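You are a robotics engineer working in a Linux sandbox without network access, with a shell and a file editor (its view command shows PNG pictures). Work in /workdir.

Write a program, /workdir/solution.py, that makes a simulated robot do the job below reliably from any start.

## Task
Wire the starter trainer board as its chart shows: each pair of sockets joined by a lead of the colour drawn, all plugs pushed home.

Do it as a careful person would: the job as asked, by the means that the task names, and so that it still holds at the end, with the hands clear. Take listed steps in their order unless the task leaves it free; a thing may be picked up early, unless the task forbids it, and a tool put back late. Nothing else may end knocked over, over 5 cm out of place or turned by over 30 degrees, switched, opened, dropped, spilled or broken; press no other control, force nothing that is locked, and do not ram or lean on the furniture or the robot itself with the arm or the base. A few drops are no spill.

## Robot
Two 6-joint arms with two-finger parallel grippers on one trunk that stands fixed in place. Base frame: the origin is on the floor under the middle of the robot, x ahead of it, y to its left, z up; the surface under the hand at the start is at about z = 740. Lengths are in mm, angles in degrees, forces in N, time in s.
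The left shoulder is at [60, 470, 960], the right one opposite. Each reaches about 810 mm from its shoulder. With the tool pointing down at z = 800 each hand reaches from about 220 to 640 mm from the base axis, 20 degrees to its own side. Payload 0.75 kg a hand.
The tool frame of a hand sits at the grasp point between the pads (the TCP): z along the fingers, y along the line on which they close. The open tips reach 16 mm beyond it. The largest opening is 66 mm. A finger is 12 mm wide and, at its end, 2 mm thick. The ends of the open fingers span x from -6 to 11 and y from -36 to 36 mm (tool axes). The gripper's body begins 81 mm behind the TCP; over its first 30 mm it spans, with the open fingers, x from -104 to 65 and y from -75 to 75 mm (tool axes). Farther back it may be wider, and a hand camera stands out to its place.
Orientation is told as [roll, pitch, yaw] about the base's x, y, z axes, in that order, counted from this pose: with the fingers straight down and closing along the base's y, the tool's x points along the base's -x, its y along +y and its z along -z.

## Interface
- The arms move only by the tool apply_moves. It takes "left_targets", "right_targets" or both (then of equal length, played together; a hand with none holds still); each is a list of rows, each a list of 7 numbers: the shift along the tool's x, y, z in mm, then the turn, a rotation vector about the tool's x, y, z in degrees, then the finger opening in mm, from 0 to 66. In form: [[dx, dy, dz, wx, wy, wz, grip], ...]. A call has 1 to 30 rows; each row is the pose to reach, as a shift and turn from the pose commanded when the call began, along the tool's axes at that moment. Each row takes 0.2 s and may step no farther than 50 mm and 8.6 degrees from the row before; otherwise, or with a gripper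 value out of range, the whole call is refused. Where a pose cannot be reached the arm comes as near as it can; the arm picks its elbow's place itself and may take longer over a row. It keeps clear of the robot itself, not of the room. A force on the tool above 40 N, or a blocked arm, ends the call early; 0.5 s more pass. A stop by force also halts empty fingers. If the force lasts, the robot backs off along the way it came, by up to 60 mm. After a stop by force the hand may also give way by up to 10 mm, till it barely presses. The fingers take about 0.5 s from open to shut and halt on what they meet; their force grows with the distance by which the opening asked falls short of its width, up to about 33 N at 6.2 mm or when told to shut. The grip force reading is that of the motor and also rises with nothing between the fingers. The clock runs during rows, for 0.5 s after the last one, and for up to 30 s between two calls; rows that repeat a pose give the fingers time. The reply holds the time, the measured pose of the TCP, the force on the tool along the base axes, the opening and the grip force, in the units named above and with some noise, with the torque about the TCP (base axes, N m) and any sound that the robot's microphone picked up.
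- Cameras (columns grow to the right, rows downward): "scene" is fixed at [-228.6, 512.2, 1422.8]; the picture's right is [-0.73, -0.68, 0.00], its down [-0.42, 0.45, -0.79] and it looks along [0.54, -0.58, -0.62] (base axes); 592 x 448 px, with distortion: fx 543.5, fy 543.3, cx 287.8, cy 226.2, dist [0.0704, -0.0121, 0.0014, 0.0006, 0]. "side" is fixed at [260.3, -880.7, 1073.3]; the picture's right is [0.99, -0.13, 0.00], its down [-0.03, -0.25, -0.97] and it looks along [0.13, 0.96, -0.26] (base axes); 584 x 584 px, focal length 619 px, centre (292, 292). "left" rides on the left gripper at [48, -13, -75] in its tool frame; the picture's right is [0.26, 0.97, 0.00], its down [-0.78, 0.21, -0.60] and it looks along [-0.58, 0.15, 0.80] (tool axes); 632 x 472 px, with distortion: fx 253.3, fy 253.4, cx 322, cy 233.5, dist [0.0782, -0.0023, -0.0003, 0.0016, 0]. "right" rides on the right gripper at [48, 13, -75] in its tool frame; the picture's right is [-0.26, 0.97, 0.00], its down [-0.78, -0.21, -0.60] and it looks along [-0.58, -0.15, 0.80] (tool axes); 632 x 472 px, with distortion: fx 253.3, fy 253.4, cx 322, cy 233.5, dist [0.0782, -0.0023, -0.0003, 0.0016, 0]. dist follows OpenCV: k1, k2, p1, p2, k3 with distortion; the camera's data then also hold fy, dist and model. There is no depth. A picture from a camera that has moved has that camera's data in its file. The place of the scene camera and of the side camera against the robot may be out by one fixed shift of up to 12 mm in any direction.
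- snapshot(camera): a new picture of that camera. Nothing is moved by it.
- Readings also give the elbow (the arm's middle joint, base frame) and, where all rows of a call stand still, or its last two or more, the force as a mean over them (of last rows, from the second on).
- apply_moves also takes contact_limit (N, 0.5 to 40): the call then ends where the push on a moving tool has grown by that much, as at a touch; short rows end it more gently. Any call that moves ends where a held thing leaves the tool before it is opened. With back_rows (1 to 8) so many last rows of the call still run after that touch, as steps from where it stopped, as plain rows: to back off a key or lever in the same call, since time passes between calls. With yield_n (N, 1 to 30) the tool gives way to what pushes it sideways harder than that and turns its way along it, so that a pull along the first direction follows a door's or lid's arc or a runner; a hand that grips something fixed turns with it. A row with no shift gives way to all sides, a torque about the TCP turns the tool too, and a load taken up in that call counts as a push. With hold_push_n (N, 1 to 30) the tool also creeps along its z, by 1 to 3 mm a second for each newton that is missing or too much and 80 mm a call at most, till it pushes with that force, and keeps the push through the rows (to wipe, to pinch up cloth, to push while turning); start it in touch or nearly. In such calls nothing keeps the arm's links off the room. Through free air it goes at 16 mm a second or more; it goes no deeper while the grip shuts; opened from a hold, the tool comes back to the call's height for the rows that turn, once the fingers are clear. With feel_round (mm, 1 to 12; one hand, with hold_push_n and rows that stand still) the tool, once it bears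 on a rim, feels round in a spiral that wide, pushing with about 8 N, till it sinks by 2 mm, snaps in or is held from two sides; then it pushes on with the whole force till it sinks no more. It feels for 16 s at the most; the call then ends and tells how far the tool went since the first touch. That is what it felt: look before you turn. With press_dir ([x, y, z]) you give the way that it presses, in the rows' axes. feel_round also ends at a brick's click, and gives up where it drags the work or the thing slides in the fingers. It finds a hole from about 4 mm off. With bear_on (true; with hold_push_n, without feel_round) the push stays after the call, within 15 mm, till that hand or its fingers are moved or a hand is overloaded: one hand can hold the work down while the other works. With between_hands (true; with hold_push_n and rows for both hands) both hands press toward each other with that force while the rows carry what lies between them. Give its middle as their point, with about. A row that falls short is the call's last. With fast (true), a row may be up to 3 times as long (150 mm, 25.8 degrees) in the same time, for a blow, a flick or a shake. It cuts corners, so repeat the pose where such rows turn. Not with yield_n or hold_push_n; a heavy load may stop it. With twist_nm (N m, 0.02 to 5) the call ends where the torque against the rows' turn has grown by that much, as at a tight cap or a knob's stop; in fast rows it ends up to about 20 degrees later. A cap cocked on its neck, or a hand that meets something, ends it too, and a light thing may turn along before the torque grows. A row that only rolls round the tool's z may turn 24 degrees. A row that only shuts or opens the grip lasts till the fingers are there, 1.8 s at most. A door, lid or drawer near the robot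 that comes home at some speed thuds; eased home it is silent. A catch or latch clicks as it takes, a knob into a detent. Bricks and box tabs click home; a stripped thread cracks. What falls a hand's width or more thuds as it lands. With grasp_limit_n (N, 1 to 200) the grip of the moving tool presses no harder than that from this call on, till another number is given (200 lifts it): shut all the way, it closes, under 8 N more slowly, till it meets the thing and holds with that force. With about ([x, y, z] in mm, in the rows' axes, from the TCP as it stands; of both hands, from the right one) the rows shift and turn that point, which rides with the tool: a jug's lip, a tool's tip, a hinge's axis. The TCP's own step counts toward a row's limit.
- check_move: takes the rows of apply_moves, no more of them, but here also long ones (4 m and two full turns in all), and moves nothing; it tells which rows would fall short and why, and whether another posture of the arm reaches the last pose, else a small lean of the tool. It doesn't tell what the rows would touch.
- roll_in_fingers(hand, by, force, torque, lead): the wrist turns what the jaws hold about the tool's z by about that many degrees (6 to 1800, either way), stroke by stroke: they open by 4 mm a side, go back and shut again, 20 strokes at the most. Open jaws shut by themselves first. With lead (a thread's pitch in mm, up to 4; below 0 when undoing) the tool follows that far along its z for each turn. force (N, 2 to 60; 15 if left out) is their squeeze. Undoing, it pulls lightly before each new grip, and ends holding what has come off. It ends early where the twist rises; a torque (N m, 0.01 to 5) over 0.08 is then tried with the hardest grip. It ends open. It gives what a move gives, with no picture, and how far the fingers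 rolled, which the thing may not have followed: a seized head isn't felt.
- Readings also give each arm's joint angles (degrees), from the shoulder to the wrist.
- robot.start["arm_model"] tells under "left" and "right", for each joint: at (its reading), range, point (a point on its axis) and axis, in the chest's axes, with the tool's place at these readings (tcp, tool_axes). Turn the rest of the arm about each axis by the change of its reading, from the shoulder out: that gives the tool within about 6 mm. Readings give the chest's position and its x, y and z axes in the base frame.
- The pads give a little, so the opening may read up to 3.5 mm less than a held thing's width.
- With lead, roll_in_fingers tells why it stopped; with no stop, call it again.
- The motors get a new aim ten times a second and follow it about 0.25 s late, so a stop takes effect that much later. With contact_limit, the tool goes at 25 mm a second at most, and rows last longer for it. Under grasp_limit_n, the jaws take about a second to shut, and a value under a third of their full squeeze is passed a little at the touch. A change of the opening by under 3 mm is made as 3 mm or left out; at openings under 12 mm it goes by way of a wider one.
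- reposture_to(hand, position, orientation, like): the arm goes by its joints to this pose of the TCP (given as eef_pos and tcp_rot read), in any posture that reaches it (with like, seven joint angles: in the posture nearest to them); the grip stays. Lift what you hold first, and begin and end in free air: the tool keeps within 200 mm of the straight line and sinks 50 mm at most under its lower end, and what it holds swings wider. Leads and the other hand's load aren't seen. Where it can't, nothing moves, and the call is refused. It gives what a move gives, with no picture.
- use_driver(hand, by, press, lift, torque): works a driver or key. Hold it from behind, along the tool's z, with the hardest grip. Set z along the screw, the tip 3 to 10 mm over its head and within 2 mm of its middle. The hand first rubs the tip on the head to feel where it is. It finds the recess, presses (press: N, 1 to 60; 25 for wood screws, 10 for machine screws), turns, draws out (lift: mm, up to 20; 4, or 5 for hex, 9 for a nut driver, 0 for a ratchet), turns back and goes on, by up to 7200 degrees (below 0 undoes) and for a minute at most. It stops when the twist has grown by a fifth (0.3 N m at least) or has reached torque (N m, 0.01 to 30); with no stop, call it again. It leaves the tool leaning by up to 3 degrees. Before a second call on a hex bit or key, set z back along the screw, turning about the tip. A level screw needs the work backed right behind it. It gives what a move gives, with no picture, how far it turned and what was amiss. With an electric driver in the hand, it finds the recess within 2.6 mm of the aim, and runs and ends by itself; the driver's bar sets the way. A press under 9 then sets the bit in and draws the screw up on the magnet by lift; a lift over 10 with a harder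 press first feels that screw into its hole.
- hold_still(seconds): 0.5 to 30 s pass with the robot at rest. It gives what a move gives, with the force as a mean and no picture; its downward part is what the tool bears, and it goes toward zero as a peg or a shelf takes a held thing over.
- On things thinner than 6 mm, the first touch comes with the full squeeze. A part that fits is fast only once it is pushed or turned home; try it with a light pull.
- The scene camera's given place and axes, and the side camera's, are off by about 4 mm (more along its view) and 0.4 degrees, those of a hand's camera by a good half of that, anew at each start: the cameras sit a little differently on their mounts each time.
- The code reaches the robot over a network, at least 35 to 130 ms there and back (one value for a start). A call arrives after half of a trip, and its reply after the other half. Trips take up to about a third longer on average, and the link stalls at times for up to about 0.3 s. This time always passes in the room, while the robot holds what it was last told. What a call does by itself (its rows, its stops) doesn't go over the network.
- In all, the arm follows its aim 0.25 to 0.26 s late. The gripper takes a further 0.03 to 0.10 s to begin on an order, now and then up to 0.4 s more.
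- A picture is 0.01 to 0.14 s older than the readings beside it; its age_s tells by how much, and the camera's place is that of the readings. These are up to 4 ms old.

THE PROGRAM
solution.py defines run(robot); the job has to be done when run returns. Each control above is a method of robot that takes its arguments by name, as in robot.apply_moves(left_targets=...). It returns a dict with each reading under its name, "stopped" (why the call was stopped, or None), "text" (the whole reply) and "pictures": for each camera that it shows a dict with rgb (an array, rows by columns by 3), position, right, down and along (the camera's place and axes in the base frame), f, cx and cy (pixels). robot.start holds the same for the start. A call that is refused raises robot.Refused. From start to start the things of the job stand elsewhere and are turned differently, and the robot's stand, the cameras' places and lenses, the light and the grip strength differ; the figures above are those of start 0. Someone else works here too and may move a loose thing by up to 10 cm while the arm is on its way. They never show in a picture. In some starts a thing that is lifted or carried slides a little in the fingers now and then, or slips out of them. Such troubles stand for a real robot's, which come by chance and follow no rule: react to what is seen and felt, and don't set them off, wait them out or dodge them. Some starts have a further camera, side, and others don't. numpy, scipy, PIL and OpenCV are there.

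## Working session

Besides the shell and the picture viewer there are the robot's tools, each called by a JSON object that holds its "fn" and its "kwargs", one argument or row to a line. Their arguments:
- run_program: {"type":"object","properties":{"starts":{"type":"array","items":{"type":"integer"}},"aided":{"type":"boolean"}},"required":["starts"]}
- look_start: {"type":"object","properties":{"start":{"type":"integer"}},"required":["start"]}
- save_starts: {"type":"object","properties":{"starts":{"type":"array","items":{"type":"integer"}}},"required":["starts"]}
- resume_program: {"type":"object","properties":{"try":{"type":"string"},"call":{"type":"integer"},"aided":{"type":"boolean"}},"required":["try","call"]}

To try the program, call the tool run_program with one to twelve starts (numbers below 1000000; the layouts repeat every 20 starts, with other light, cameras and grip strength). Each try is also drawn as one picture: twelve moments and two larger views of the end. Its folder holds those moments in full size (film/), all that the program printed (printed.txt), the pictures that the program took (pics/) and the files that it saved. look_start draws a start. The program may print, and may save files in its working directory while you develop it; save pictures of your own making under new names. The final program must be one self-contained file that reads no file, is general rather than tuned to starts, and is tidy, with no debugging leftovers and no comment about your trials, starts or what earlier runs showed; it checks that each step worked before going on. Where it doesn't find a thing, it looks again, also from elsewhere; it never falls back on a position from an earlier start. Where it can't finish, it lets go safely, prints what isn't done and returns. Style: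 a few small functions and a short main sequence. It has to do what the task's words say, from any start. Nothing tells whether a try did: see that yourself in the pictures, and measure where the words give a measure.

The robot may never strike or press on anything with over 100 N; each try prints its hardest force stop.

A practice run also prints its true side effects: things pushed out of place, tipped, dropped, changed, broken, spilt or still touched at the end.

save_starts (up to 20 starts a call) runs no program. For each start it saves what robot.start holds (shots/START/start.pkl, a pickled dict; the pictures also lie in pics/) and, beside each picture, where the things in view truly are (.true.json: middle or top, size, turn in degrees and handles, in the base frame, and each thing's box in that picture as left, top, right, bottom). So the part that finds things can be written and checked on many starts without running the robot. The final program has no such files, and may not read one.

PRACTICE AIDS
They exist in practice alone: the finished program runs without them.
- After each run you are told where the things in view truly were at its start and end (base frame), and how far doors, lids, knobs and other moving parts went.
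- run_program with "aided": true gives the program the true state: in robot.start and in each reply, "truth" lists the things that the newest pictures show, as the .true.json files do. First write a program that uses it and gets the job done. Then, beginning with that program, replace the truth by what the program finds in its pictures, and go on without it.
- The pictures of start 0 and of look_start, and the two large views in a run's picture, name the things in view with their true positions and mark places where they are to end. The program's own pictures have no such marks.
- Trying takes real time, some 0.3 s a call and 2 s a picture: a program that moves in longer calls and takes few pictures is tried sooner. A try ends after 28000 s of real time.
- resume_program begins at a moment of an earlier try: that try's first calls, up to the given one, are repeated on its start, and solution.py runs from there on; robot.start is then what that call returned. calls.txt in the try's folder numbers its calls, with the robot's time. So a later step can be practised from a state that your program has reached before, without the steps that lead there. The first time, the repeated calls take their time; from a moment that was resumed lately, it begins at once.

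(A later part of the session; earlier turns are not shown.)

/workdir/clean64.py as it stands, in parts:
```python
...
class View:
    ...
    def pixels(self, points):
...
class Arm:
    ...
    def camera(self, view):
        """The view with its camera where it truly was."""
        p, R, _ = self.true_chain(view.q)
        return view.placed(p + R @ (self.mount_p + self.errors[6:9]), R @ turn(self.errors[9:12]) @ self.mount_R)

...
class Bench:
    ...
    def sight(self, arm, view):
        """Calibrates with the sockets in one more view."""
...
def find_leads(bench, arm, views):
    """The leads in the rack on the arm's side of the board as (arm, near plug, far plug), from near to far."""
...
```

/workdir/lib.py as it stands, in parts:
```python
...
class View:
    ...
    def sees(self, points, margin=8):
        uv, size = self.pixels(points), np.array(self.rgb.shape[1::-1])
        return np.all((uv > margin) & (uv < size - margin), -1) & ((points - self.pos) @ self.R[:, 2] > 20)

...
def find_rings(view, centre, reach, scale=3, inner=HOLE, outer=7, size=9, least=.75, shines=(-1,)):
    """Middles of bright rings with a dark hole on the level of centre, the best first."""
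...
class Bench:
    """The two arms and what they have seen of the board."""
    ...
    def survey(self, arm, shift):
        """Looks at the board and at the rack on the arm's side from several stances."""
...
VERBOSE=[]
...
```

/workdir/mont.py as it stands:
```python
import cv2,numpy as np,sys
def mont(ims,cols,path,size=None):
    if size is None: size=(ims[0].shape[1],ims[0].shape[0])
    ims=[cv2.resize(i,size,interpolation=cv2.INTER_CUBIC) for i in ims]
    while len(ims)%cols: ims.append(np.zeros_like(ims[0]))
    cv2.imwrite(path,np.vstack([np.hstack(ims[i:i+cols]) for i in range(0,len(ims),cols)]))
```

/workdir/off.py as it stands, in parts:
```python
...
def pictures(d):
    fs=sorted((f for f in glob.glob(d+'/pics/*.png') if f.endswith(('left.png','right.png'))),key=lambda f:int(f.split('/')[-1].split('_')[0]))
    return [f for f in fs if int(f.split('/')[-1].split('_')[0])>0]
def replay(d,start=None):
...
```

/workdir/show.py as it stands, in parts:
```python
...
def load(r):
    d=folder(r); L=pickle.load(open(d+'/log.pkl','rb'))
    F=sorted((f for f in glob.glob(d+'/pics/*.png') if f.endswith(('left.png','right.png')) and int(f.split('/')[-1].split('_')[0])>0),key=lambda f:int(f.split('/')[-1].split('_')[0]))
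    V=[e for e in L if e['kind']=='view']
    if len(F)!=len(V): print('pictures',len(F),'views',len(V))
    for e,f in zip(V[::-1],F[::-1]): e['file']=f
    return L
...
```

```bash
cd /workdir && cp -r runs/065_start730 keep/ && sleep 3 && python - <<'E'
from off import *
lib.VERBOSE.append(1)
_t=lib.trace
lib.trace=lambda *a: print(*( [a[0],a[1],a[3][:6],a[3][6:12],a[3][12:],a[4]] if a[0]=='cal' else a))
b,look,fs=replay('keep/065_start730')
print(b.arms[0].errors,[f.split('/')[-1][:-4] for f in fs[:42]])
from mont import mont
mont([cv2.imread(f) for f in fs[9:18]],5,'v/a.png',(380,284))
E
```

```text
match 12 11
sight 11
cal [352.31 -35.43   0.25] [0. 0. 0. 0. 0. 0.] [0. 0. 0. 0. 0. 0.] [0. 0. 0.] [0.1  0.69]
match 13 13
sight 13
cal [354.62 -30.93  -3.61] [0. 0. 0. 0. 0. 0.] [0. 0. 0. 0. 0. 0.] [0. 0. 0.] [0.22 0.75]
sight 7
cal [354.88 -30.25  -4.72] [0. 0. 0. 0. 0. 0.] [0. 0. 0. 0. 0. 0.] [0. 0. 0.] [0.17 0.71]
sight 12
cal [356.79 -25.35  -4.17] [0. 0. 0. 0. 0. 0.] [0. 0. 0. 0. 0. 0.] [0. 0. 0.] [0.13 0.41]
sight 9
cal [342.42  -5.76  -1.38] [0. 0. 0. 0. 0. 0.] [0. 0. 0. 0. 0. 0.] [0. 0. 0.] [0.13 0.39]
sight 10
cal [339.09  -2.19  -0.62] [0. 0. 0. 0. 0. 0.] [0. 0. 0. 0. 0. 0.] [0. 0. 0.] [0.16 0.48]
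sight 5
cal [302.68  22.33   3.1 ] [0. 0. 0. 0. 0. 0.] [0. 0. 0. 0. 0. 0.] [0. 0. 0.] [0.19 0.57]
sight 2
sight 4
cal [302.64  22.26   3.1 ] [0. 0. 0. 0. 0. 0.] [0. 0. 0. 0. 0. 0.] [0. 0. 0.] [0.18 0.56]
match 13 13
sight 13
cal [303.01  22.02   2.97] [ 0.46 -1.    1.    1.14  2.12  0.91] [ 0.35  0.21 -0.13 -0.41  1.4  -1.08] [-0.3   0.19  0.22] [0.26 0.85]
match 12 12
sight 12
cal [304.31  20.67   2.88] [ 1.22 -2.87  4.83  1.54 -0.12  0.39] [ 1.26  1.9  -1.82  0.11 -0.89 -1.49] [-1.39  1.95  0.03] [0.25 0.85]
sight 0
sight 12
cal [313.66  14.57   1.46] [-0.56 -1.34  1.51  1.4   0.33 -1.22] [ 4.01 -1.42 -0.53  0.16 -0.32  0.16] [-7.7   8.02 -2.65] [0.19 0.53]
sight 8
cal [324.67   7.6    0.69] [-0.93 -0.54  0.47  1.41  0.16 -2.48] [ 2.91 -2.24 -0.3  -0.1  -0.01  0.03] [-1.54  4.01 -0.66] [0.12 0.47]
sight 6
cal [324.98   7.35   0.64] [-1.   -0.04 -0.05  1.43  0.48 -2.64] [ 3.56 -1.47 -1.45  0.2  -0.11  0.02] [-1.45  4.03 -0.07] [0.16 0.48]
sight 7
cal [325.2    7.19   0.61] [-1.01 -0.06 -0.02  1.43  0.42 -2.67] [ 3.53 -1.69 -1.2   0.14 -0.12  0.02] [-1.45  4.08  0.14] [0.15 0.48]
sight 2
sight 5
cal [325.2    7.17   0.61] [-1.01 -0.06 -0.01  1.43  0.41 -2.67] [ 3.52 -1.73 -1.15  0.14 -0.12  0.02] [-1.45  4.09  0.16] [0.14 0.47]
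[-2.49 -0.57  0.12 10.07 -2.09 -1.63  1.29 -1.34  2.82 -0.29 -0.26  0.01  1.45 -4.09  3.58] ['007_right', '009_right', '012_right', '014_right', '017_right', '019_right', '022_right', '024_right', '026_right', '032_left', '034_left', '037_left', '039_left', '042_left', '044_left', '047_left', '049_left', '052_left', '057_right', '059_right', '062_right', '064_right', '067_right', '069_right', '072_right', '074_right', '076_right', '082_left', '084_left', '087_left', '089_left', '092_left', '094_left', '096_left', '099_left', '101_left', '104_left', '109_right', '115_right', '122_right', '127_right', '151_right']
```

View /workdir/v/a.png

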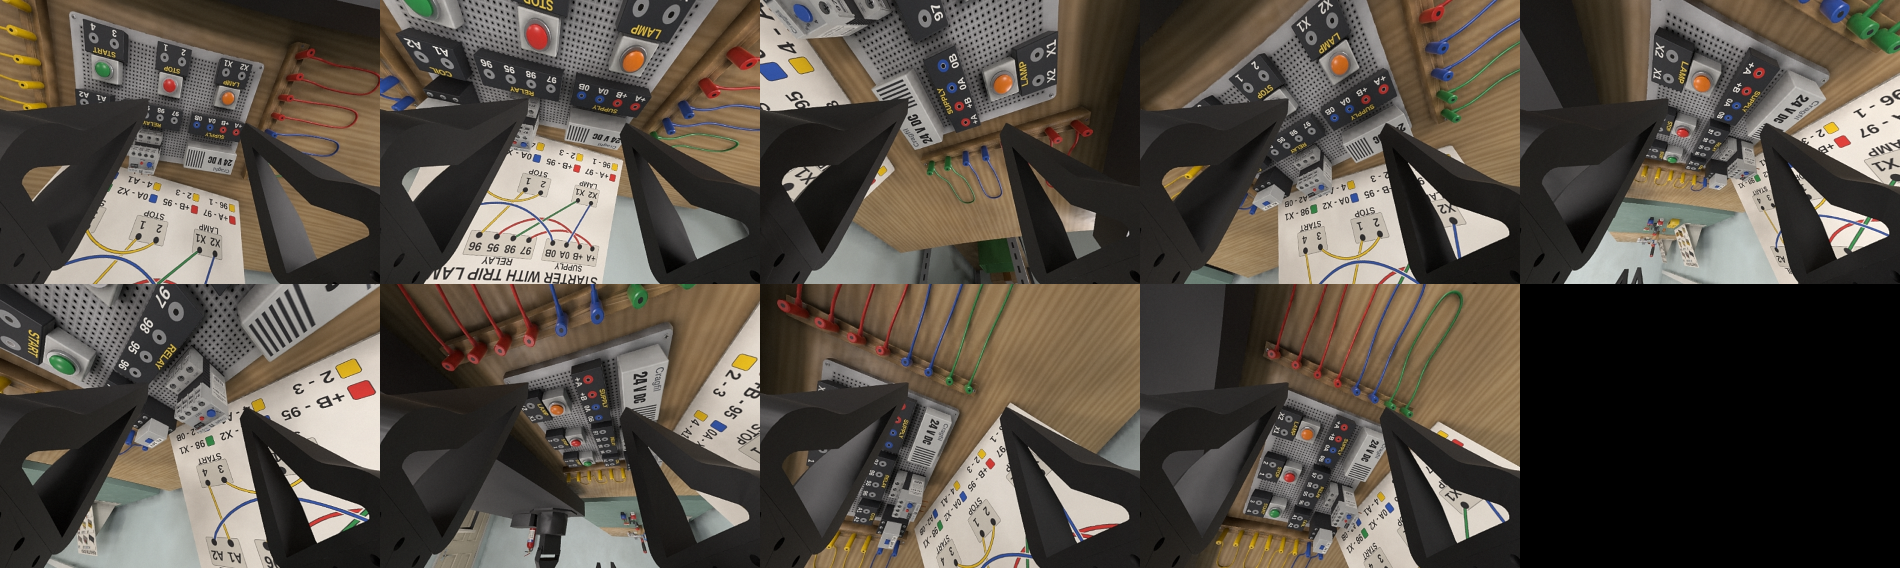

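```bash
cd /workdir && cat > t14.py <<'E'
from off import *
b,look,fs=replay('keep/065_start730')
def show():
    print(b.board,'\nR',b.arms[0].errors,'\nL',b.arms[1].errors)
    S=b.sockets
    print([(a.side[0],len(i),np.abs(a.camera(v).pixels(S[i])-uv).max().round(1).item()) for a,v,i,uv in b.sights])
show()
V=[look(f) for f in fs[:18]]
lib.VERBOSE.append(1)
for arm in b.arms: print(len(find_leads(b,arm,[v for a,v in V if a is arm])))
lib.VERBOSE.clear()
V=[]
for f in fs[18:36]: V.append(look(f)); b.sight(*V[-1])
show()
lib.VERBOSE.append(1)
for arm in b.arms: print(len(find_leads(b,arm,[v for a,v in V if a is arm])))
E
python t14.py | sed -E 's/([0-9]\.[0-9])[0-9]+/\1/g'; python - <<'E'
import glob,cv2
from mont import mont
fs=sorted(glob.glob('/workdir/keep/065_start730/pics/*left.png'),key=lambda f:int(f.split('/')[-1].split('_')[0]))[20:]
print([f.split('/')[-1][:-9] for f in fs])
mont([cv2.imread(f) for f in fs[:15]],5,'/workdir/v/a.png',(380,284))
E
```

```text
[325.2    7.1   0.6] 
R [-2.4 -0.5  0.1 10.0 -2.0 -1.6  1.2 -1.3  2.8 -0.2 -0.2  0.0  1.4 -4.0  3.5] 
L [-1.0 -0.0 -0.0  1.4  0.4 -2.6  3.5 -1.7 -1.1  0.1 -0.1  0.0 -1.4  4.0  0.1]
[('r', 11, 0.8), ('r', 13, 1.0), ('r', 7, 0.4), ('r', 12, 0.7), ('r', 9, 0.4), ('r', 10, 0.9), ('r', 5, 0.8), ('r', 4, 0.5), ('l', 13, 0.4), ('l', 12, 1.3), ('l', 12, 0.6), ('l', 8, 0.3), ('l', 6, 1.1), ('l', 7, 0.4), ('l', 5, 0.1)]
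red []
yellow [[223.5, -213.9], [259.5, -213.5], [295.5, -213.1], [331.5, -212.7], [367.5, -212.3], [403.5, -211.9]]
green []
blue [[441.5, -211.5], [477.5, -213.2]]
4
red [[218.8, 226.0], [254.8, 226.4], [290.8, 226.8], [326.8, 227.2]]
yellow []
green [[436.8, 228.3], [472.8, 228.7]]
blue [[362.8, 227.5], [400.8, 227.9]]
4
[325.1   7.1   0.6] 
R [-2.4 -0.5  0.1 10.0 -2.1 -1.6   0.8 -1.4  1.6 -0.2 -0.1  0.0  1.4  -3.9  2.9] 
L [-1.0 -0.0 -0.0  1.4  0.4 -2.6  3.6 -1.9 -0.9  0.1  -0.1  0.0 -1.3  3.9  0.1]
[('r', 11, 0.7), ('r', 13, 1.4), ('r', 7, 0.8), ('r', 12, 0.6), ('r', 9, 0.5), ('r', 10, 0.7), ('r', 5, 0.7), ('r', 4, 0.5), ('l', 13, 0.3), ('l', 12, 1.6), ('l', 12, 0.6), ('l', 8, 0.3), ('l', 6, 1.2), ('l', 7, 0.3), ('l', 5, 0.1), ('r', 11, 0.7), ('r', 8, 0.7), ('r', 3, 0.3), ('r', 8, 0.7), ('r', 6, 0.5), ('r', 4, 0.4), ('r', 5, 0.6), ('r', 4, 0.4), ('l', 12, 0.3), ('l', 9, 0.6), ('l', 6, 0.3), ('l', 10, 0.3), ('l', 6, 0.3), ('l', 3, 0.1), ('l', 6, 0.3), ('l', 3, 0.4)]
red []
yellow [[223.6, -214.0], [259.6, -213.6], [295.6, -213.2], [331.6, -212.8], [367.6, -212.4], [403.6, -211.9]]
green []
blue [[441.6, -211.5], [477.6, -211.1]]
4
red [[220.6, 225.9], [254.6, 226.3], [290.6, 226.7], [328.6, 227.1]]
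yellow []
green [[436.6, 228.4], [472.6, 228.8]]
blue [[364.6, 227.5], [400.6, 227.9]]
4
['341', '349', '360', '517', '528', '536', '543', '546', '555', '559', '565', '571', '578', '581', '584', '591', '594', '600', '604', '613', '618', '624', '630', '647', '654', '663', '675', '678', '691', '695', '701', '707', '714', '737', '740', '747', '751', '757', '763', '770', '776', '783', '793', '806', '821', '824', '831', '835', '848', '853', '866', '872', '882', '885', '888', '895', '898', '914', '918', '936', '941', '947', '953', '961', '972', '987', '990', '1003', '1007', '1017', '1022', '1034', '1041', '1044', '1047', '1054', '1057', '1069', '1073', '1085', '1090', '1102', '1108', '1111', '1114', '1121', '1123', '1125', '1127', '1129']
```

View /workdir/v/a.png

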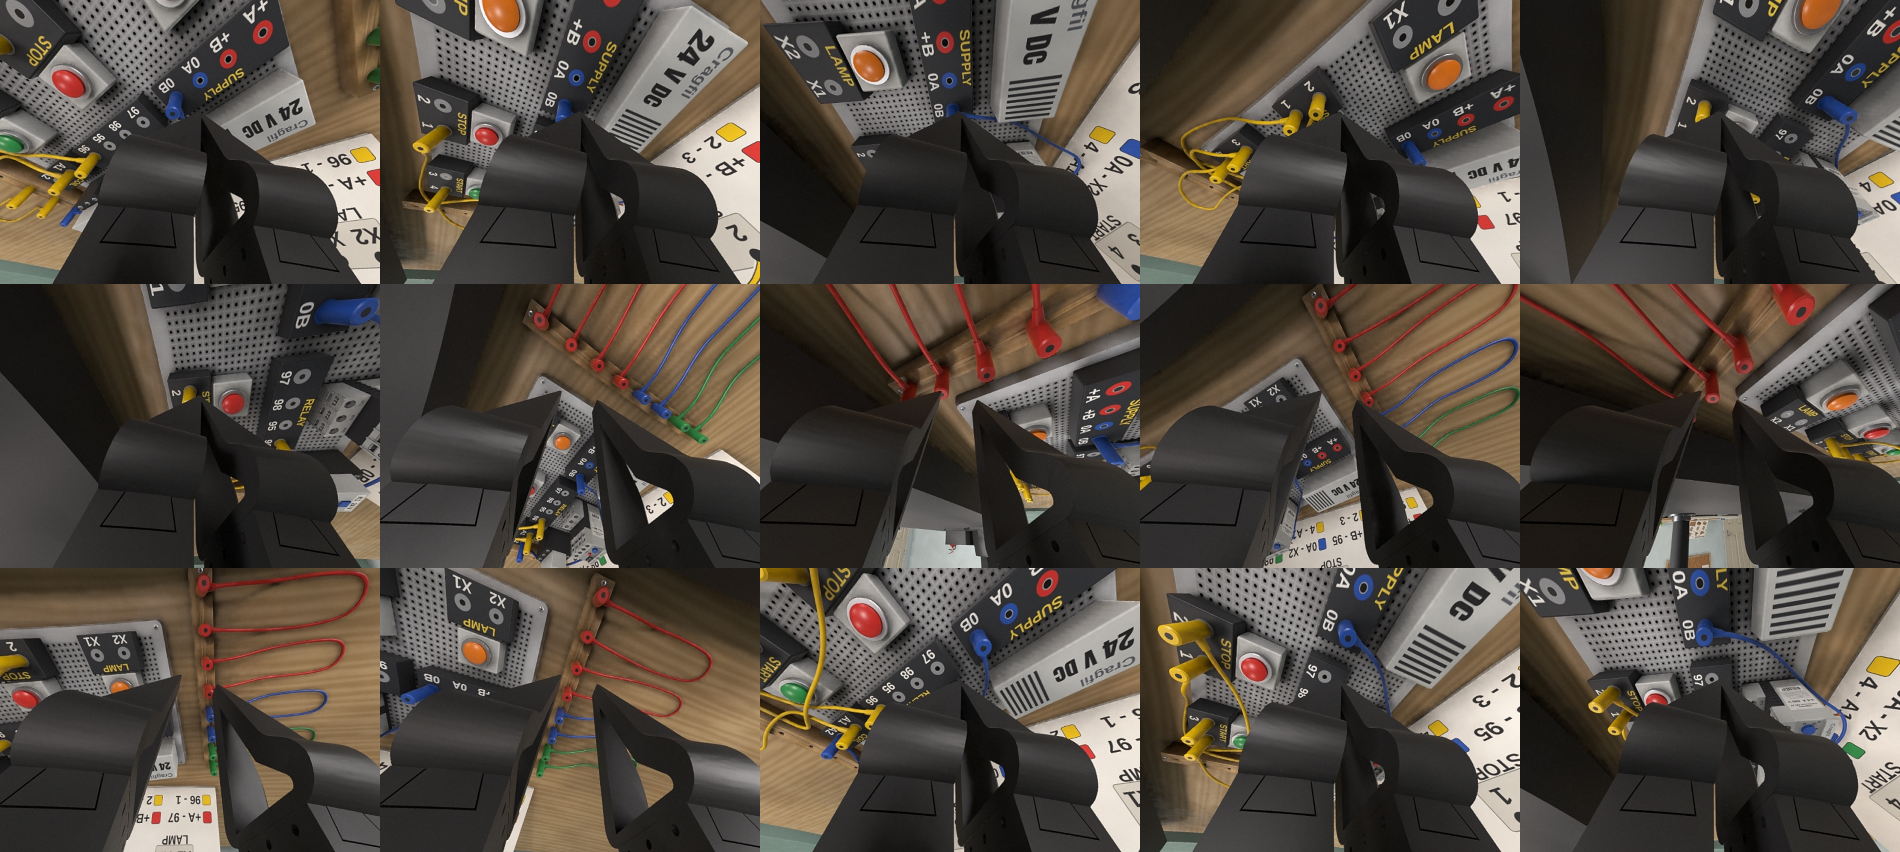

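```bash
cd /workdir && cat > t15.py <<'E'
from off import *
import time
from multiprocessing import Pool
d=sys.argv[1]
def one(seed):
    rng=np.random.default_rng(seed); L=lib.least_squares
    if seed: lib.least_squares=lambda f,x,**k: L(f,x+rng.normal(0,1e-3,len(x)),**k)
    t=time.time(); b,look,fs=replay(d); lib.least_squares=L; S=b.sockets
    return seed,round(time.time()-t),b.board,b.arms[1].errors[:6],[(len(i),np.abs(a.camera(v).pixels(S[i])-uv).max().round(1).item()) for a,v,i,uv in b.sights if a.side=='left']
with Pool(2) as p:
    for r in p.imap(one,range(8)): print(*r)
E
OMP_NUM_THREADS=1 timeout 570 python t15.py keep/065_start730; head -c 700 keep/065_start730/pics/032_left.json; awk 'NR>=27 && NR<=52' keep/065_start730/calls.txt | awk '{printf "%s:%s ",$2,substr($4,1,2)}'
```

```text
0 5 [325.2    7.17   0.61] [-1.01 -0.06 -0.01  1.43  0.41 -2.67] [(13, 0.4), (12, 1.3), (12, 0.6), (8, 0.3), (6, 1.1), (7, 0.4), (5, 0.1)]
1 3 [319.36  18.49   1.16] [-0.34 -1.77  1.72  1.42  0.83 -1.52] [(13, 1.0), (12, 0.8), (5, 1.0)]
2 3 [322.31  18.01   1.12] [-0.37 -1.75  1.67  1.41  0.85 -1.59] [(13, 1.0), (12, 0.8), (5, 1.0)]
3 3 [321.69  18.05   1.12] [-0.35 -1.69  1.61  1.41  0.89 -1.56] [(13, 1.0), (12, 0.8), (5, 1.1)]
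4 3 [303.84  21.23   2.94] [ 1.26 -3.02  4.75  2.27 -0.93  0.35] [(13, 2.8), (12, 1.6), (3, 4.7)]
5 3 [324.57  10.03   0.59] [-1.18 -0.18 -0.05  1.44  0.34 -2.85] [(13, 0.2), (12, 1.2), (4, 0.1), (4, 0.1)]
6 3 [324.44  10.17   0.59] [-1.19 -0.18 -0.05  1.44  0.35 -2.86] [(13, 0.2), (12, 1.3), (4, 0.1), (4, 0.1)]
7 3 [321.46  18.1    1.11] [-0.36 -1.71  1.62  1.41  0.88 -1.58] [(13, 1.0), (12, 0.8), (5, 1.1)]
{"position": [305.1, 25.5, 1073.8], "right": [-0.2476, 0.9662, 0.0719], "down": [0.9053, 0.2042, 0.3726], "along": [0.3454, 0.1574, -0.9252], "f": 253.3, "cx": 322.0, "cy": 233.5, "fy": 253.4, "dist": [0.0782, -0.0023, -0.0003, 0.0016, 0], "model": "radial", "age_s": 0.022}38.8:ap 38.9:sn 42.0:ap 42.0:sn 46.1:ap 46.1:sn 48.3:ap 48.4:sn 50.8:ap 50.9:sn 53.7:ap 53.8:sn 56.6:ap 56.7:sn 58.7:ap 58.8:sn 59.8:ap 62.4:ap 65.7:ap 65.8:sn 68.0:ap 68.1:sn 71.1:ap 71.2:sn 75.5:ap 75.6:sn 
```

```bash
cd /workdir && cat > t16.py <<'E'
"""python t16.py MODULE RUNS SIGMA: replays surveys, with extra joint offsets."""
import sys,json,glob,pickle,time,importlib,numpy as np,cv2
from multiprocessing import Pool
from off import pictures
M=importlib.import_module(sys.argv[1]); SIG=float(sys.argv[3])
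np.set_printoptions(precision=1,suppress=True,linewidth=200)
START=pickle.load(open('shots/730/start.pkl','rb'))
def one(job):
    d,seed=job; rng=np.random.default_rng(seed); fs=iter(pictures(d)[:18]); t=time.time()
    class R:
        Refused=KeyError; start=START
        def reposture_to(s,**k): return s.start
        def snapshot(s,camera):
            f=next(fs); assert camera in f; j=json.load(open(f[:-4]+'.json')); j['rgb']=cv2.imread(f)[:,:,::-1].copy(); return {'pictures':{camera:j}}
    b=M.Bench(R()); b.use=lambda a:a
    for a in b.arms:
        off=rng.normal(0,1,6)*[1,1,1,3,3,4]*SIG+rng.normal(0,1e-3,6)
        def look_from(*k,a=a,off=off,**kw):
            v=a.look(); v.q=v.q+off; return a.camera(v)
        a.look_from=look_from
    views={a:b.survey(a,np.zeros(3)) for a in b.arms}; t=time.time()-t
    S=b.sockets; out=[]
    for a in b.arms:
        miss=[]; n=0
        for v in views[a]:
            v=a.camera(v); m=[np.linalg.norm(r-s) for s in S if v.sees(s) and np.linalg.norm(s-v.pos)<330 for r in M.find_rings(v,s,4)[:1]]
            miss+=m; n+=len(m)>=3
        out+=[n,len(miss),np.percentile(miss+[0],90)]
    leads=sum(len(M.find_leads(b,a,views[a])) for a in b.arms) if len(sys.argv)>4 else 8
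    return d[-3:],seed,t,np.array(out),leads,b.board
jobs=[(d,s) for r in sys.argv[2].split(',') for d in sorted(glob.glob(f'runs/{r}*' if '/' not in r else r)) if len(pictures(d))>18 for s in (range(6) if '730' in d else [int(d[-3:])])]
with Pool(2) as p: res=p.map(one,jobs)
A=np.array([r[3] for r in res]); print(len(res),'time',np.mean([r[2] for r in res]).round(1),'median',np.median(A,0),'mean',A.mean(0))
for r in res:
    if min(r[3][0],r[3][3])<6 or max(r[3][2],r[3][5])>1.2 or r[4]!=8: print(' ',r[0],r[1],r[3],r[4],r[5])
E
cp lib.py lib0.py; export OMP_NUM_THREADS=1; timeout 280 python t16.py lib0 063,065 0; timeout 280 python t16.py lib0 063,065 1
```

```text
29 time 5.0 median [ 9.  68.   0.4  9.  72.   0.4] mean [ 8.8 68.7  0.5  8.1 65.4  0.5]
  727 727 [ 9.  66.   1.2  9.  72.   0.5] 8 [317.5  -4.1  -0.5]
  730 0 [ 8.  71.   0.7  3.  27.   0.6] 8 [319.1  18.5   1.2]
  730 3 [ 8.  71.   0.7  3.  27.   1.7] 8 [304.4  20.7   2.9]
  730 4 [ 8.  72.   0.7  3.  27.   0.9] 8 [309.7  19.2   2. ]
  730 5 [ 8.  71.   0.7  3.  27.   0.6] 8 [319.2  18.5   1.2]
29 time 4.2 median [ 9.  67.   0.6  9.  71.   0.4] mean [ 7.8 60.2  0.8  7.  57.7  1. ]
  727 727 [ 9.  66.   1.5  2.  22.   1.5] 8 [305.6  -1.    0.9]
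  728 728 [ 3.  28.   0.9  9.  72.   0.9] 8 [319.9 -10.4  -0.5]
  730 1 [ 2.  10.   3.7  2.  17.   3.6] 8 [355.5 -65.8  -2.1]
  730 2 [ 0.   0.   0.   8.  69.   0.4] 8 [320.8  -0.4  -0.1]
  730 3 [ 8.  71.   0.8  2.  20.   2.4] 8 [288.4  28.3   4.6]
  730 4 [ 8.  71.   0.7  2.  19.   3. ] 8 [308.4  18.7   2.4]
  730 5 [ 3.  28.   1.9  2.  20.   3.2] 8 [341.2 -45.6  -5.9]
  731 731 [ 9.  66.   0.3  3.  27.   1.3] 8 [328.7  -1.1  -0.2]
  737 737 [ 5.  41.   2.6  2.  23.   3.4] 8 [316.  -20.7  -2. ]
  738 738 [ 9.  70.   1.2  2.  23.   2.1] 8 [340.4 -11.9  -1.9]
```

```bash
cd /workdir && ls && cmp solution.py clean64.py && wc -l src/*.py && cat build.sh final.py
```

```text
__pycache__
build.sh
cal_t.py
catch.py
chart_t.py
charts.pkl
clean.py
clean36.py
clean49.py
clean63.py
clean64.py
ease.py
final.py
glare_t.py
harness.py
helds.pkl
helds.py
hops.py
keep
lib.py
lib0.py
lifts.py
mock.py
mock2.py
mont.py
off.py
old
pics
plan_t.py
pushes.sh
rack_t.py
rackhole_t.py
relocate.py
replay.py
rod.py
runs
s604.py
s615.py
shifts.py
shots
show.py
solution.py
src
start0
stats.py
t1.py
t10.py
t11.py
t12.py
t13.py
t14.py
t15.py
t16.py
t2.py
t3.py
t4.py
t5.py
t6.pkl
t6.py
t7.py
t8.py
t9.py
t_fit.py
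tipy.py
v
  148 src/a_geom.py
  223 src/b_arm.py
  229 src/c_vision.py
  134 src/d_job.py
   52 src/dev.py
  236 src/e_steps.py
   14 src/x1.py
   49 src/x2.py
   65 src/x3.py
   18 src/x4.py
   25 src/x5.py
   25 src/x6.py
   23 src/x7.py
    3 src/x8.py
    4 src/x9.py
 1248 total
#!/bin/sh
cd /workdir; cat src/[a-z]_*.py src/dev.py "$@" > solution.py; cat src/[a-z]_*.py > lib.py; printf 'VERBOSE=[]\ndef trace(*a):\n    if VERBOSE: print(*a)\n' >> lib.py; python -m py_compile solution.py
"""Builds the clean program from src/."""
import re,glob,sys
s=''.join(open(f).read() for f in sorted(glob.glob('/workdir/src/[a-z]_*.py')))
s=re.sub(r'(?m)^ *trace\(.*\n','',s)
s=s.replace('for k in range(8):\n            p, R, J','for _ in range(8):\n            p, R, J').replace('except Trouble as trouble:\n            if ','except Trouble:\n            if ')
s=s.replace('except Trouble as trouble:\n            continue','except Trouble:\n            continue')
s=s.replace('except Trouble as trouble:\n            with suppress(Trouble):','except Trouble:\n            with suppress(Trouble):')
open(sys.argv[1],'w').write(s)
```

```bash
cd /workdir && cat src/a_geom.py src/b_arm.py
```

```text
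"""Wires the starter trainer board as its chart shows. Lengths are in mm, angles in degrees."""
import copy
from contextlib import suppress
from dataclasses import dataclass, replace
from functools import lru_cache, partial
from itertools import combinations, islice

import cv2
import numpy as np
from scipy import ndimage
from scipy.optimize import least_squares
from scipy.spatial import cKDTree
from scipy.spatial.transform import Rotation

UP = np.array([0., 0., 1.])

# The board's sockets in the order in which they are best filled: x and y from its middle, and the
# azimuth in which a cord leaves them clear of their neighbours and of the board's tall parts.
SOCKETS = {'1': (-52, -15, -120), '96': (52, -66, -135), '4': (-52, -125, -105), 'A1': (52, -116, -160),
           '0B': (52, 64, -25), 'A2': (52, -144, -20), '3': (-52, -95, -125), '2': (-52, 15, -60),
           '97': (52, 18, 185), '+A': (52, 148, 130), '95': (52, -38, 200), '+B': (52, 120, 225),
           'X2': (-52, 125, 70), '0A': (52, 92, 120), 'X1': (-52, 95, 30), '98': (52, -10, 60)}
NAMES = list(SOCKETS)
LAYOUT, CORD_WAYS = np.array(list(SOCKETS.values())) * [1., 1, 0], np.array(list(SOCKETS.values()))[:, 2]
SOCKET_Z, RACKED_TOP_Z, CARRY_Z = 778., 792., 885.
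RADIUS, HOLE, BOOT_AT, BODY, PIN = 6., 2.2, 21., 30., 16.    # of a plug; the boot is counted from its top
LEAN, TWIST = 15, 12    # of the hand that holds a plug
NIB = UP * 16    # the fingertips in the tool's frame
COLOURS = {'red': (160, 39, 34), 'yellow': (185, 152, 22), 'green': (42, 92, 54), 'blue': (50, 76, 145)}
HUE_CARE = {'red': 1.5, 'yellow': 2, 'green': .8, 'blue': .8}    # red and yellow are near to wood
FULL_INK = {'red': .14, 'yellow': .2, 'green': .07, 'blue': .08}    # the tint of a line on the chart


class Trouble(Exception):
    """A step did not work."""


# ---------------------------------------------------------------- geometry

def turn(degrees):
    return cv2.Rodrigues(np.radians(np.asarray(degrees, float)))[0]


def turn_of(R):
    return Rotation.from_matrix(R).as_rotvec(degrees=True)


def length(v):
    return np.linalg.norm(v, axis=-1)


def unit(v):
    return v / np.maximum(length(v), 1e-9)[..., None]


def heading(azimuth):
    a = np.radians(azimuth)
    return np.stack([np.cos(a), np.sin(a), 0 * a], -1)


def azimuth_of(v):
    return np.degrees(np.arctan2(v[1], v[0]))


def unwound(azimuth, near):
    """The azimuth, give or take full turns, that lies nearest to near."""
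    return (azimuth - near + 180) % 360 - 180 + near


def angle_between(a, b):
    return np.degrees(np.arccos(np.clip(np.sum(unit(a) * unit(b), -1), -1, 1)))


def swing(a, b):
    """The least rotation that takes direction a to direction b."""
    return turn(unit(np.cross(a, b)) * angle_between(a, b))


def nearest_rotation(columns):
    U, _, V = np.linalg.svd(np.array(columns, float).T)
    return U @ V


def between(start, end, most_shift, most_turn):
    """Poses in even steps after start, up to end."""
    (p0, R0), (p1, R1) = start, end
    w = turn_of(R1 @ R0.T)
    n = int(max(length(p1 - p0) / most_shift, length(w) / most_turn)) + 1
    return [(p0 + (p1 - p0) * k / n, turn(w * k / n) @ R0) for k in range(1, n + 1)]


def hand_axes(azimuth, lean):
    """Tool axes with the camera toward the azimuth and the hand leaning over to that side."""
    return turn([0, 0, azimuth - 180]) @ turn([0, 180 - lean, 0])


def route(start, end):
    """Poses between two stances (place, azimuth, lean), with the wrist turning through the azimuths between."""
    steps = np.linspace(0, 1, int(abs(end[1] - start[1]) / 60) + 2)[1:]
    stances = [[a + (b - a) * t for a, b in zip(start, end)] for t in steps]
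    return [(p, hand_axes(azimuth, lean)) for p, azimuth, lean in stances]


def overhead(p, z=CARRY_Z):
    return np.r_[p[:2], z]


class View:
    """A picture with its camera."""

    def __init__(self, picture):
        self.rgb, self.white = picture['rgb'], np.ones(3)
        self.pos = np.array(picture['position'], float)
        self.R = nearest_rotation([picture['right'], picture['down'], picture['along']])
        f = picture['f']
        self.K = np.array([[f, 0, picture['cx']], [0, picture.get('fy', f), picture['cy']], [0, 0, 1.]])
        self.dist = np.array(picture.get('dist', np.zeros(5)), float)

    def placed(self, pos, R):
        view = copy.copy(self)
        view.pos, view.R = pos, R
        return view

    def pixels(self, points):
        q = (np.asarray(points, float) - self.pos) @ self.R
        depth = np.maximum(q[..., 2], 1.)
        x, y = np.clip(q[..., 0] / depth, -3, 3), np.clip(q[..., 1] / depth, -3, 3)
        r = x * x + y * y
        k1, k2, p1, p2, k3 = self.dist
        gain = 1 + r * (k1 + r * (k2 + r * k3))
        x, y = x * gain + 2 * p1 * x * y + p2 * (r + 2 * x * x), y * gain + p1 * (r + 2 * y * y) + 2 * p2 * x * y
        return np.stack([self.K[0, 0] * x + self.K[0, 2], self.K[1, 1] * y + self.K[1, 2]], -1)

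    def sees(self, points, margin=8):
        uv, size = self.pixels(points), np.array(self.rgb.shape[1::-1])
        return np.all((uv > margin) & (uv < size - margin), -1) & ((points - self.pos) @ self.R[:, 2] > 20)

    def sample(self, image, points):
        uv = self.pixels(points)
        return ndimage.map_coordinates(image, [uv[..., 1], uv[..., 0]], order=1)

    def plan(self, centre, half, scale):
        """The picture laid out on the level square about centre, with scale pixels to the mm."""
        steps = np.arange(-round(half * scale), round(half * scale) + 1) / scale
        X, Y = np.meshgrid(steps, steps, indexing='ij')
        uv = self.pixels(centre + np.stack([X, Y, 0 * X], -1)).astype(np.float32)
        return cv2.remap(self.rgb, uv[..., 0], uv[..., 1], cv2.INTER_LINEAR)


# ---------------------------------------------------------------- the arms

class Arm:
    """One arm, driven in true coordinates: it allows for its joints' offsets, sag and friction."""

    JOINTS = [0, 1, 3, 4, 5, 6]
    STIFFNESS = np.array([1.2, 4, 4, 1, 1.5, 1])    # N m a degree
    DROOP = np.array([0, -.22, .12, 0, -.1, 0])    # degrees for each 100 mm of reach
    NUDGED = np.array([.5, 0, 0, 1, 1, 0])
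    ERROR_SPREAD = np.r_[1, 1, 1, 3, 3, 4, 2, 2, 2, .25, .25, .25, 6, 6, 4]

    def __init__(self, robot, side):
        self.robot, self.side = robot, side
        self.sign = s = 1 if side == 'left' else -1
        model, chest = robot.start['arm_model'][side], np.array(robot.start['chest position'])
        self.q0 = np.array(model['at'])[self.JOINTS]
        self.points = np.array(model['point'])[self.JOINTS] + chest
        self.axes = unit(np.array(model['axis'])[self.JOINTS])
        self.tcp0, self.R0 = np.array(model['tcp']) + chest, nearest_rotation(model['tool_axes'])
        self.mount_p = np.array([47.7, -12.63 * s, -74.75])
        self.mount_R = nearest_rotation([[.256 * s, .9667, 0], [-.776, .2055 * s, -.5963], [-.5765, .1527 * s, .8027]])
        self.errors = np.zeros(15)    # joint offsets, shift and turn of the camera's mount, shift of the shoulder
        self.lag = np.array([[-.16, -2.15, -.75, -.35, -.45, -.3], [.16, -.1, .1, .35, .35, .3]])
        self.grip, self.white, self.snapped = 66., None, False
        self.bias = self.tool_under(View(robot.start['pictures'][side]))[0] - robot.start[side + '_eef_pos']
        self.note(robot.start)
        self.resync()

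    def chain(self, q):
        """Place, axes and Jacobian of the tool at these joint angles."""
        R, t, axes, points = np.eye(3), np.zeros(3), [], []
        for axis, point, angle in zip(self.axes, self.points, q - self.q0):
            axes.append(R @ axis)
            points.append(R @ point + t)
            R = R @ turn(axis * angle)
            t = points[-1] - R @ point
        p, axes = R @ self.tcp0 + t, np.array(axes)
        return p, R @ self.R0, np.vstack([np.radians(np.cross(axes, p - np.array(points))).T, axes.T])

    def true_chain(self, q):
        p, R, J = self.chain(q + self.errors[:6])
        return p + self.errors[12:], R, J

    @staticmethod
    def joints_for(pose, q, chain):
        for _ in range(30):
            p, R, J = chain(q)
            miss = np.r_[pose[0] - p, turn_of(pose[1] @ R.T)]
            if np.abs(miss).max() < .003:
                break
            step = np.linalg.solve(J.T @ J + .002 * np.eye(6), J.T @ miss)
            q = q + step * min(1, 15 / np.abs(step).max())
        return q

    @property
    def pose(self):
        return self.true_chain(self.q)[:2]

    @property
    def holds(self):
        return self.grip == 0 and self.width > 8

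    def read_pose(self, reply):
        R = Rotation.from_euler('xyz', reply[self.side + '_tcp_rot'], degrees=True).as_matrix()
        return reply[self.side + '_eef_pos'] + self.bias, R @ hand_axes(180, 0)

    def note(self, reply):
        self.reply, self.width = reply, reply[self.side + '_width']
        self.snapped = 'snap' in reply['text'] or (self.snapped and 'pop' not in reply['text'])
        rough = np.array(reply[self.side + '_joint angles'])[self.JOINTS]
        self.q = self.joints_for(self.read_pose(reply), rough, self.chain)

    def tool_under(self, view):
        """The tool's pose as read, from the place of its camera."""
        R = view.R @ self.mount_R.T
        return view.pos - R @ self.mount_p, R

    def camera(self, view):
        """The view with its camera where it truly was."""
        p, R, _ = self.true_chain(view.q)
        return view.placed(p + R @ (self.mount_p + self.errors[6:9]), R @ turn(self.errors[9:12]) @ self.mount_R)

    def look(self):
        view = View(self.robot.snapshot(camera=self.side)['pictures'][self.side])
        self.white = view.white = white_of(view) if self.white is None else self.white
        view.q = self.q = self.joints_for(self.tool_under(view), self.q, self.chain)
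        return self.camera(view)

    def rows(self, poses, grip):
        p0, R0 = self.aim
        rows = [[*(R0.T @ (p - p0)), *turn_of(R0.T @ R), grip] for p, R in poses]
        return {self.side + '_targets': np.array(rows, float).tolist()}

    def play(self, aims, **options):
        """Sends aims for the joints to the motors."""
        poses = [self.aim]
        for q in aims:
            poses += between(poses[-1], self.chain(q)[:2], 48, 8.4)
        for k in range(1, len(poses), 30):
            self.note(self.robot.apply_moves(**self.rows(poses[k:k + 30], self.grip), **options))
            self.aim, self.q_aim = poses[k:k + 30][-1], aims[-1]
            if self.reply['stopped'] or 'out of reach' in self.reply['text']:
                reason = self.reply['stopped'] or 'a pose is out of reach'
                self.resync()
                raise Trouble(reason)

    def path(self, q, poses, speed):
        """Joint angles in small steps from q through the poses."""
        here, path = self.true_chain(q)[:2], [q]
        for pose in poses:
            for step in between(here, pose, speed, 6.5):
                path.append(self.joints_for(step, path[-1], self.true_chain))
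                if length(self.true_chain(path[-1])[0] - step[0]) > 1:
                    raise Trouble('a pose is out of reach')
            here = pose
        return path[1:]

    def reaches(self, *poses):
        """Whether the arm can go through the poses, with its elbow well bent and its wrist short of its ends."""
        joints = [self.q]
        try:
            for pose in poses:
                joints.append(self.path(joints[-1], [pose], 60)[-1])
        except Trouble:
            return False
        rows = self.rows([self.chain(q)[:2] for q in joints[1:]], self.grip)
        easy = all(q[2] > 35 and abs(q[5]) < 162 for q in joints[1:])
        return easy and 'fall short' not in self.robot.check_move(**rows)['text']

    def give(self, q, push=0):
        """How far the joints give under the arm's weight and a push downward."""
        levers = -np.degrees(self.true_chain(q)[2][2])
        return self.DROOP * (levers[1] - 450) / 100 + levers / 1000 * push / self.STIFFNESS

    def move(self, *poses, grip=None, speed=22, push=0):
        """Goes through the poses, speed mm a row, each joint led by its friction; push is a force downward."""
        self.grip = self.grip if grip is None else grip
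        start, here, way, aims = self.q, self.q, np.zeros(6), []
        for q in self.path(self.q, poses, speed):
            moves = np.abs(q - here) > .04
            way, here = np.where(moves, np.sign(q - here), way), np.where(moves, q, here)
            aims.append(q + self.give(q, push) + self.lag.mean(0) + way * (self.lag[1] - self.lag[0]) / 2)
        self.play(aims + aims[-1:])
        self.way = way * (way * (self.q - start) > .25)

    def learn_friction(self):
        """Notes by how much the joints stayed behind their aims, for either way of moving."""
        lag = self.q_aim - self.q - self.give(self.q)
        for j in np.nonzero(self.way)[0]:
            k = int(self.way[j] > 0)
            self.lag[k, j] += .3 * np.clip(lag[j] - self.lag[k, j], -.5, .5)

    def fly(self, *poses, **options):
        """A move that ends in free air."""
        self.move(*poses, **options)
        self.learn_friction()

    def settle(self, pose, within, point=np.zeros(3)):
        """Comes to the pose, then nudges the lighter joints until that point of the tool is over its place."""
        self.fly(pose, speed=8)
        goal, aim = pose[0] + pose[1] @ point, self.q_aim
        for k in range(8):
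            p, R, J = self.true_chain(self.q)
            miss = goal - p - R @ point
            if length(miss[:2]) < within:
                break
            levers = (J[:3] + np.radians(np.cross(J[3:].T, R @ point)).T)[:2] * self.NUDGED
            step = self.NUDGED * (np.linalg.pinv(levers) @ miss[:2])
            edge = self.q + self.give(self.q) + np.where(step > 0, self.lag[1], self.lag[0]) * .8
            ahead = np.where(step > 0, np.maximum(aim, edge), np.minimum(aim, edge))
            aim = np.where(np.abs(step) > .03, ahead + .8 * step, aim)
            self.play([aim] * 2)
        trace('settle', k, -miss)

    def resync(self):
        """At the start and after a stop the commanded pose is not known well; this sets it anew."""
        self.aim, self.q_aim = self.read_pose(self.reply), self.q
        p, angles, joints = (self.reply[self.side + name] for name in ('_eef_pos', '_tcp_rot', '_joint angles'))
        with suppress(self.robot.Refused):
            self.note(self.robot.reposture_to(hand=self.side, position=p, orientation=angles, like=joints))

    def set_grip(self, grip):
        self.grip = grip
        self.play([self.q_aim] * 2)

    def rise(self, z, speed=10):
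        p, R = self.pose
        self.move((np.r_[p[:2], max(z, p[2])], R), speed=speed)

    @property
    def stance(self):
        """The hand's place, azimuth (as far round as its wrist is wound) and lean."""
        p, R = self.pose
        azimuth = unwound(azimuth_of(np.cross(UP, R[:, 1])), (180 + self.q[5] - self.q[0]) * self.sign)
        return p, azimuth, -np.degrees(np.arcsin(R[2, 0]))

    def go(self, p, azimuth, lean, *then, **options):
        self.fly(*route(self.stance, (p, azimuth, lean)), *then, **options)

    def look_from(self, p, azimuth, lean, **options):
        """A picture from a stance (mirrored for the right arm), or from as near to it as the arm comes."""
        with suppress(Trouble):
            self.go(np.array(p) * [1., self.sign, 1], azimuth * self.sign, lean, **options)
        return self.look()

    def let_go(self, boot=UP):
        """Eases off, opens and rises clear, a little away from the plug's boot. If a finger sticks, it opens wider."""
        for grip in (20, 26, 30):
            p, R = self.pose
            self.move((p, R))
            self.set_grip(max(self.grip, grip))
            across = np.cross(UP, R[:, 1])
            p = p - 5 * across * (across @ boot)
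            self.move((p + UP * 2, R), (p + UP * 30, R), speed=10)
            trace('rose', self.pose[0][2] - p[2], self.reply[self.side + '_force'], self.pose[0] - p)
            if self.pose[0][2] > p[2] + 13:
                break
        self.rise(CARRY_Z, 22)

    def park(self):
        self.rise(CARRY_Z, 22)
        self.go(np.array([300., 330 * self.sign, 1000]), 150 * self.sign, 0)
```

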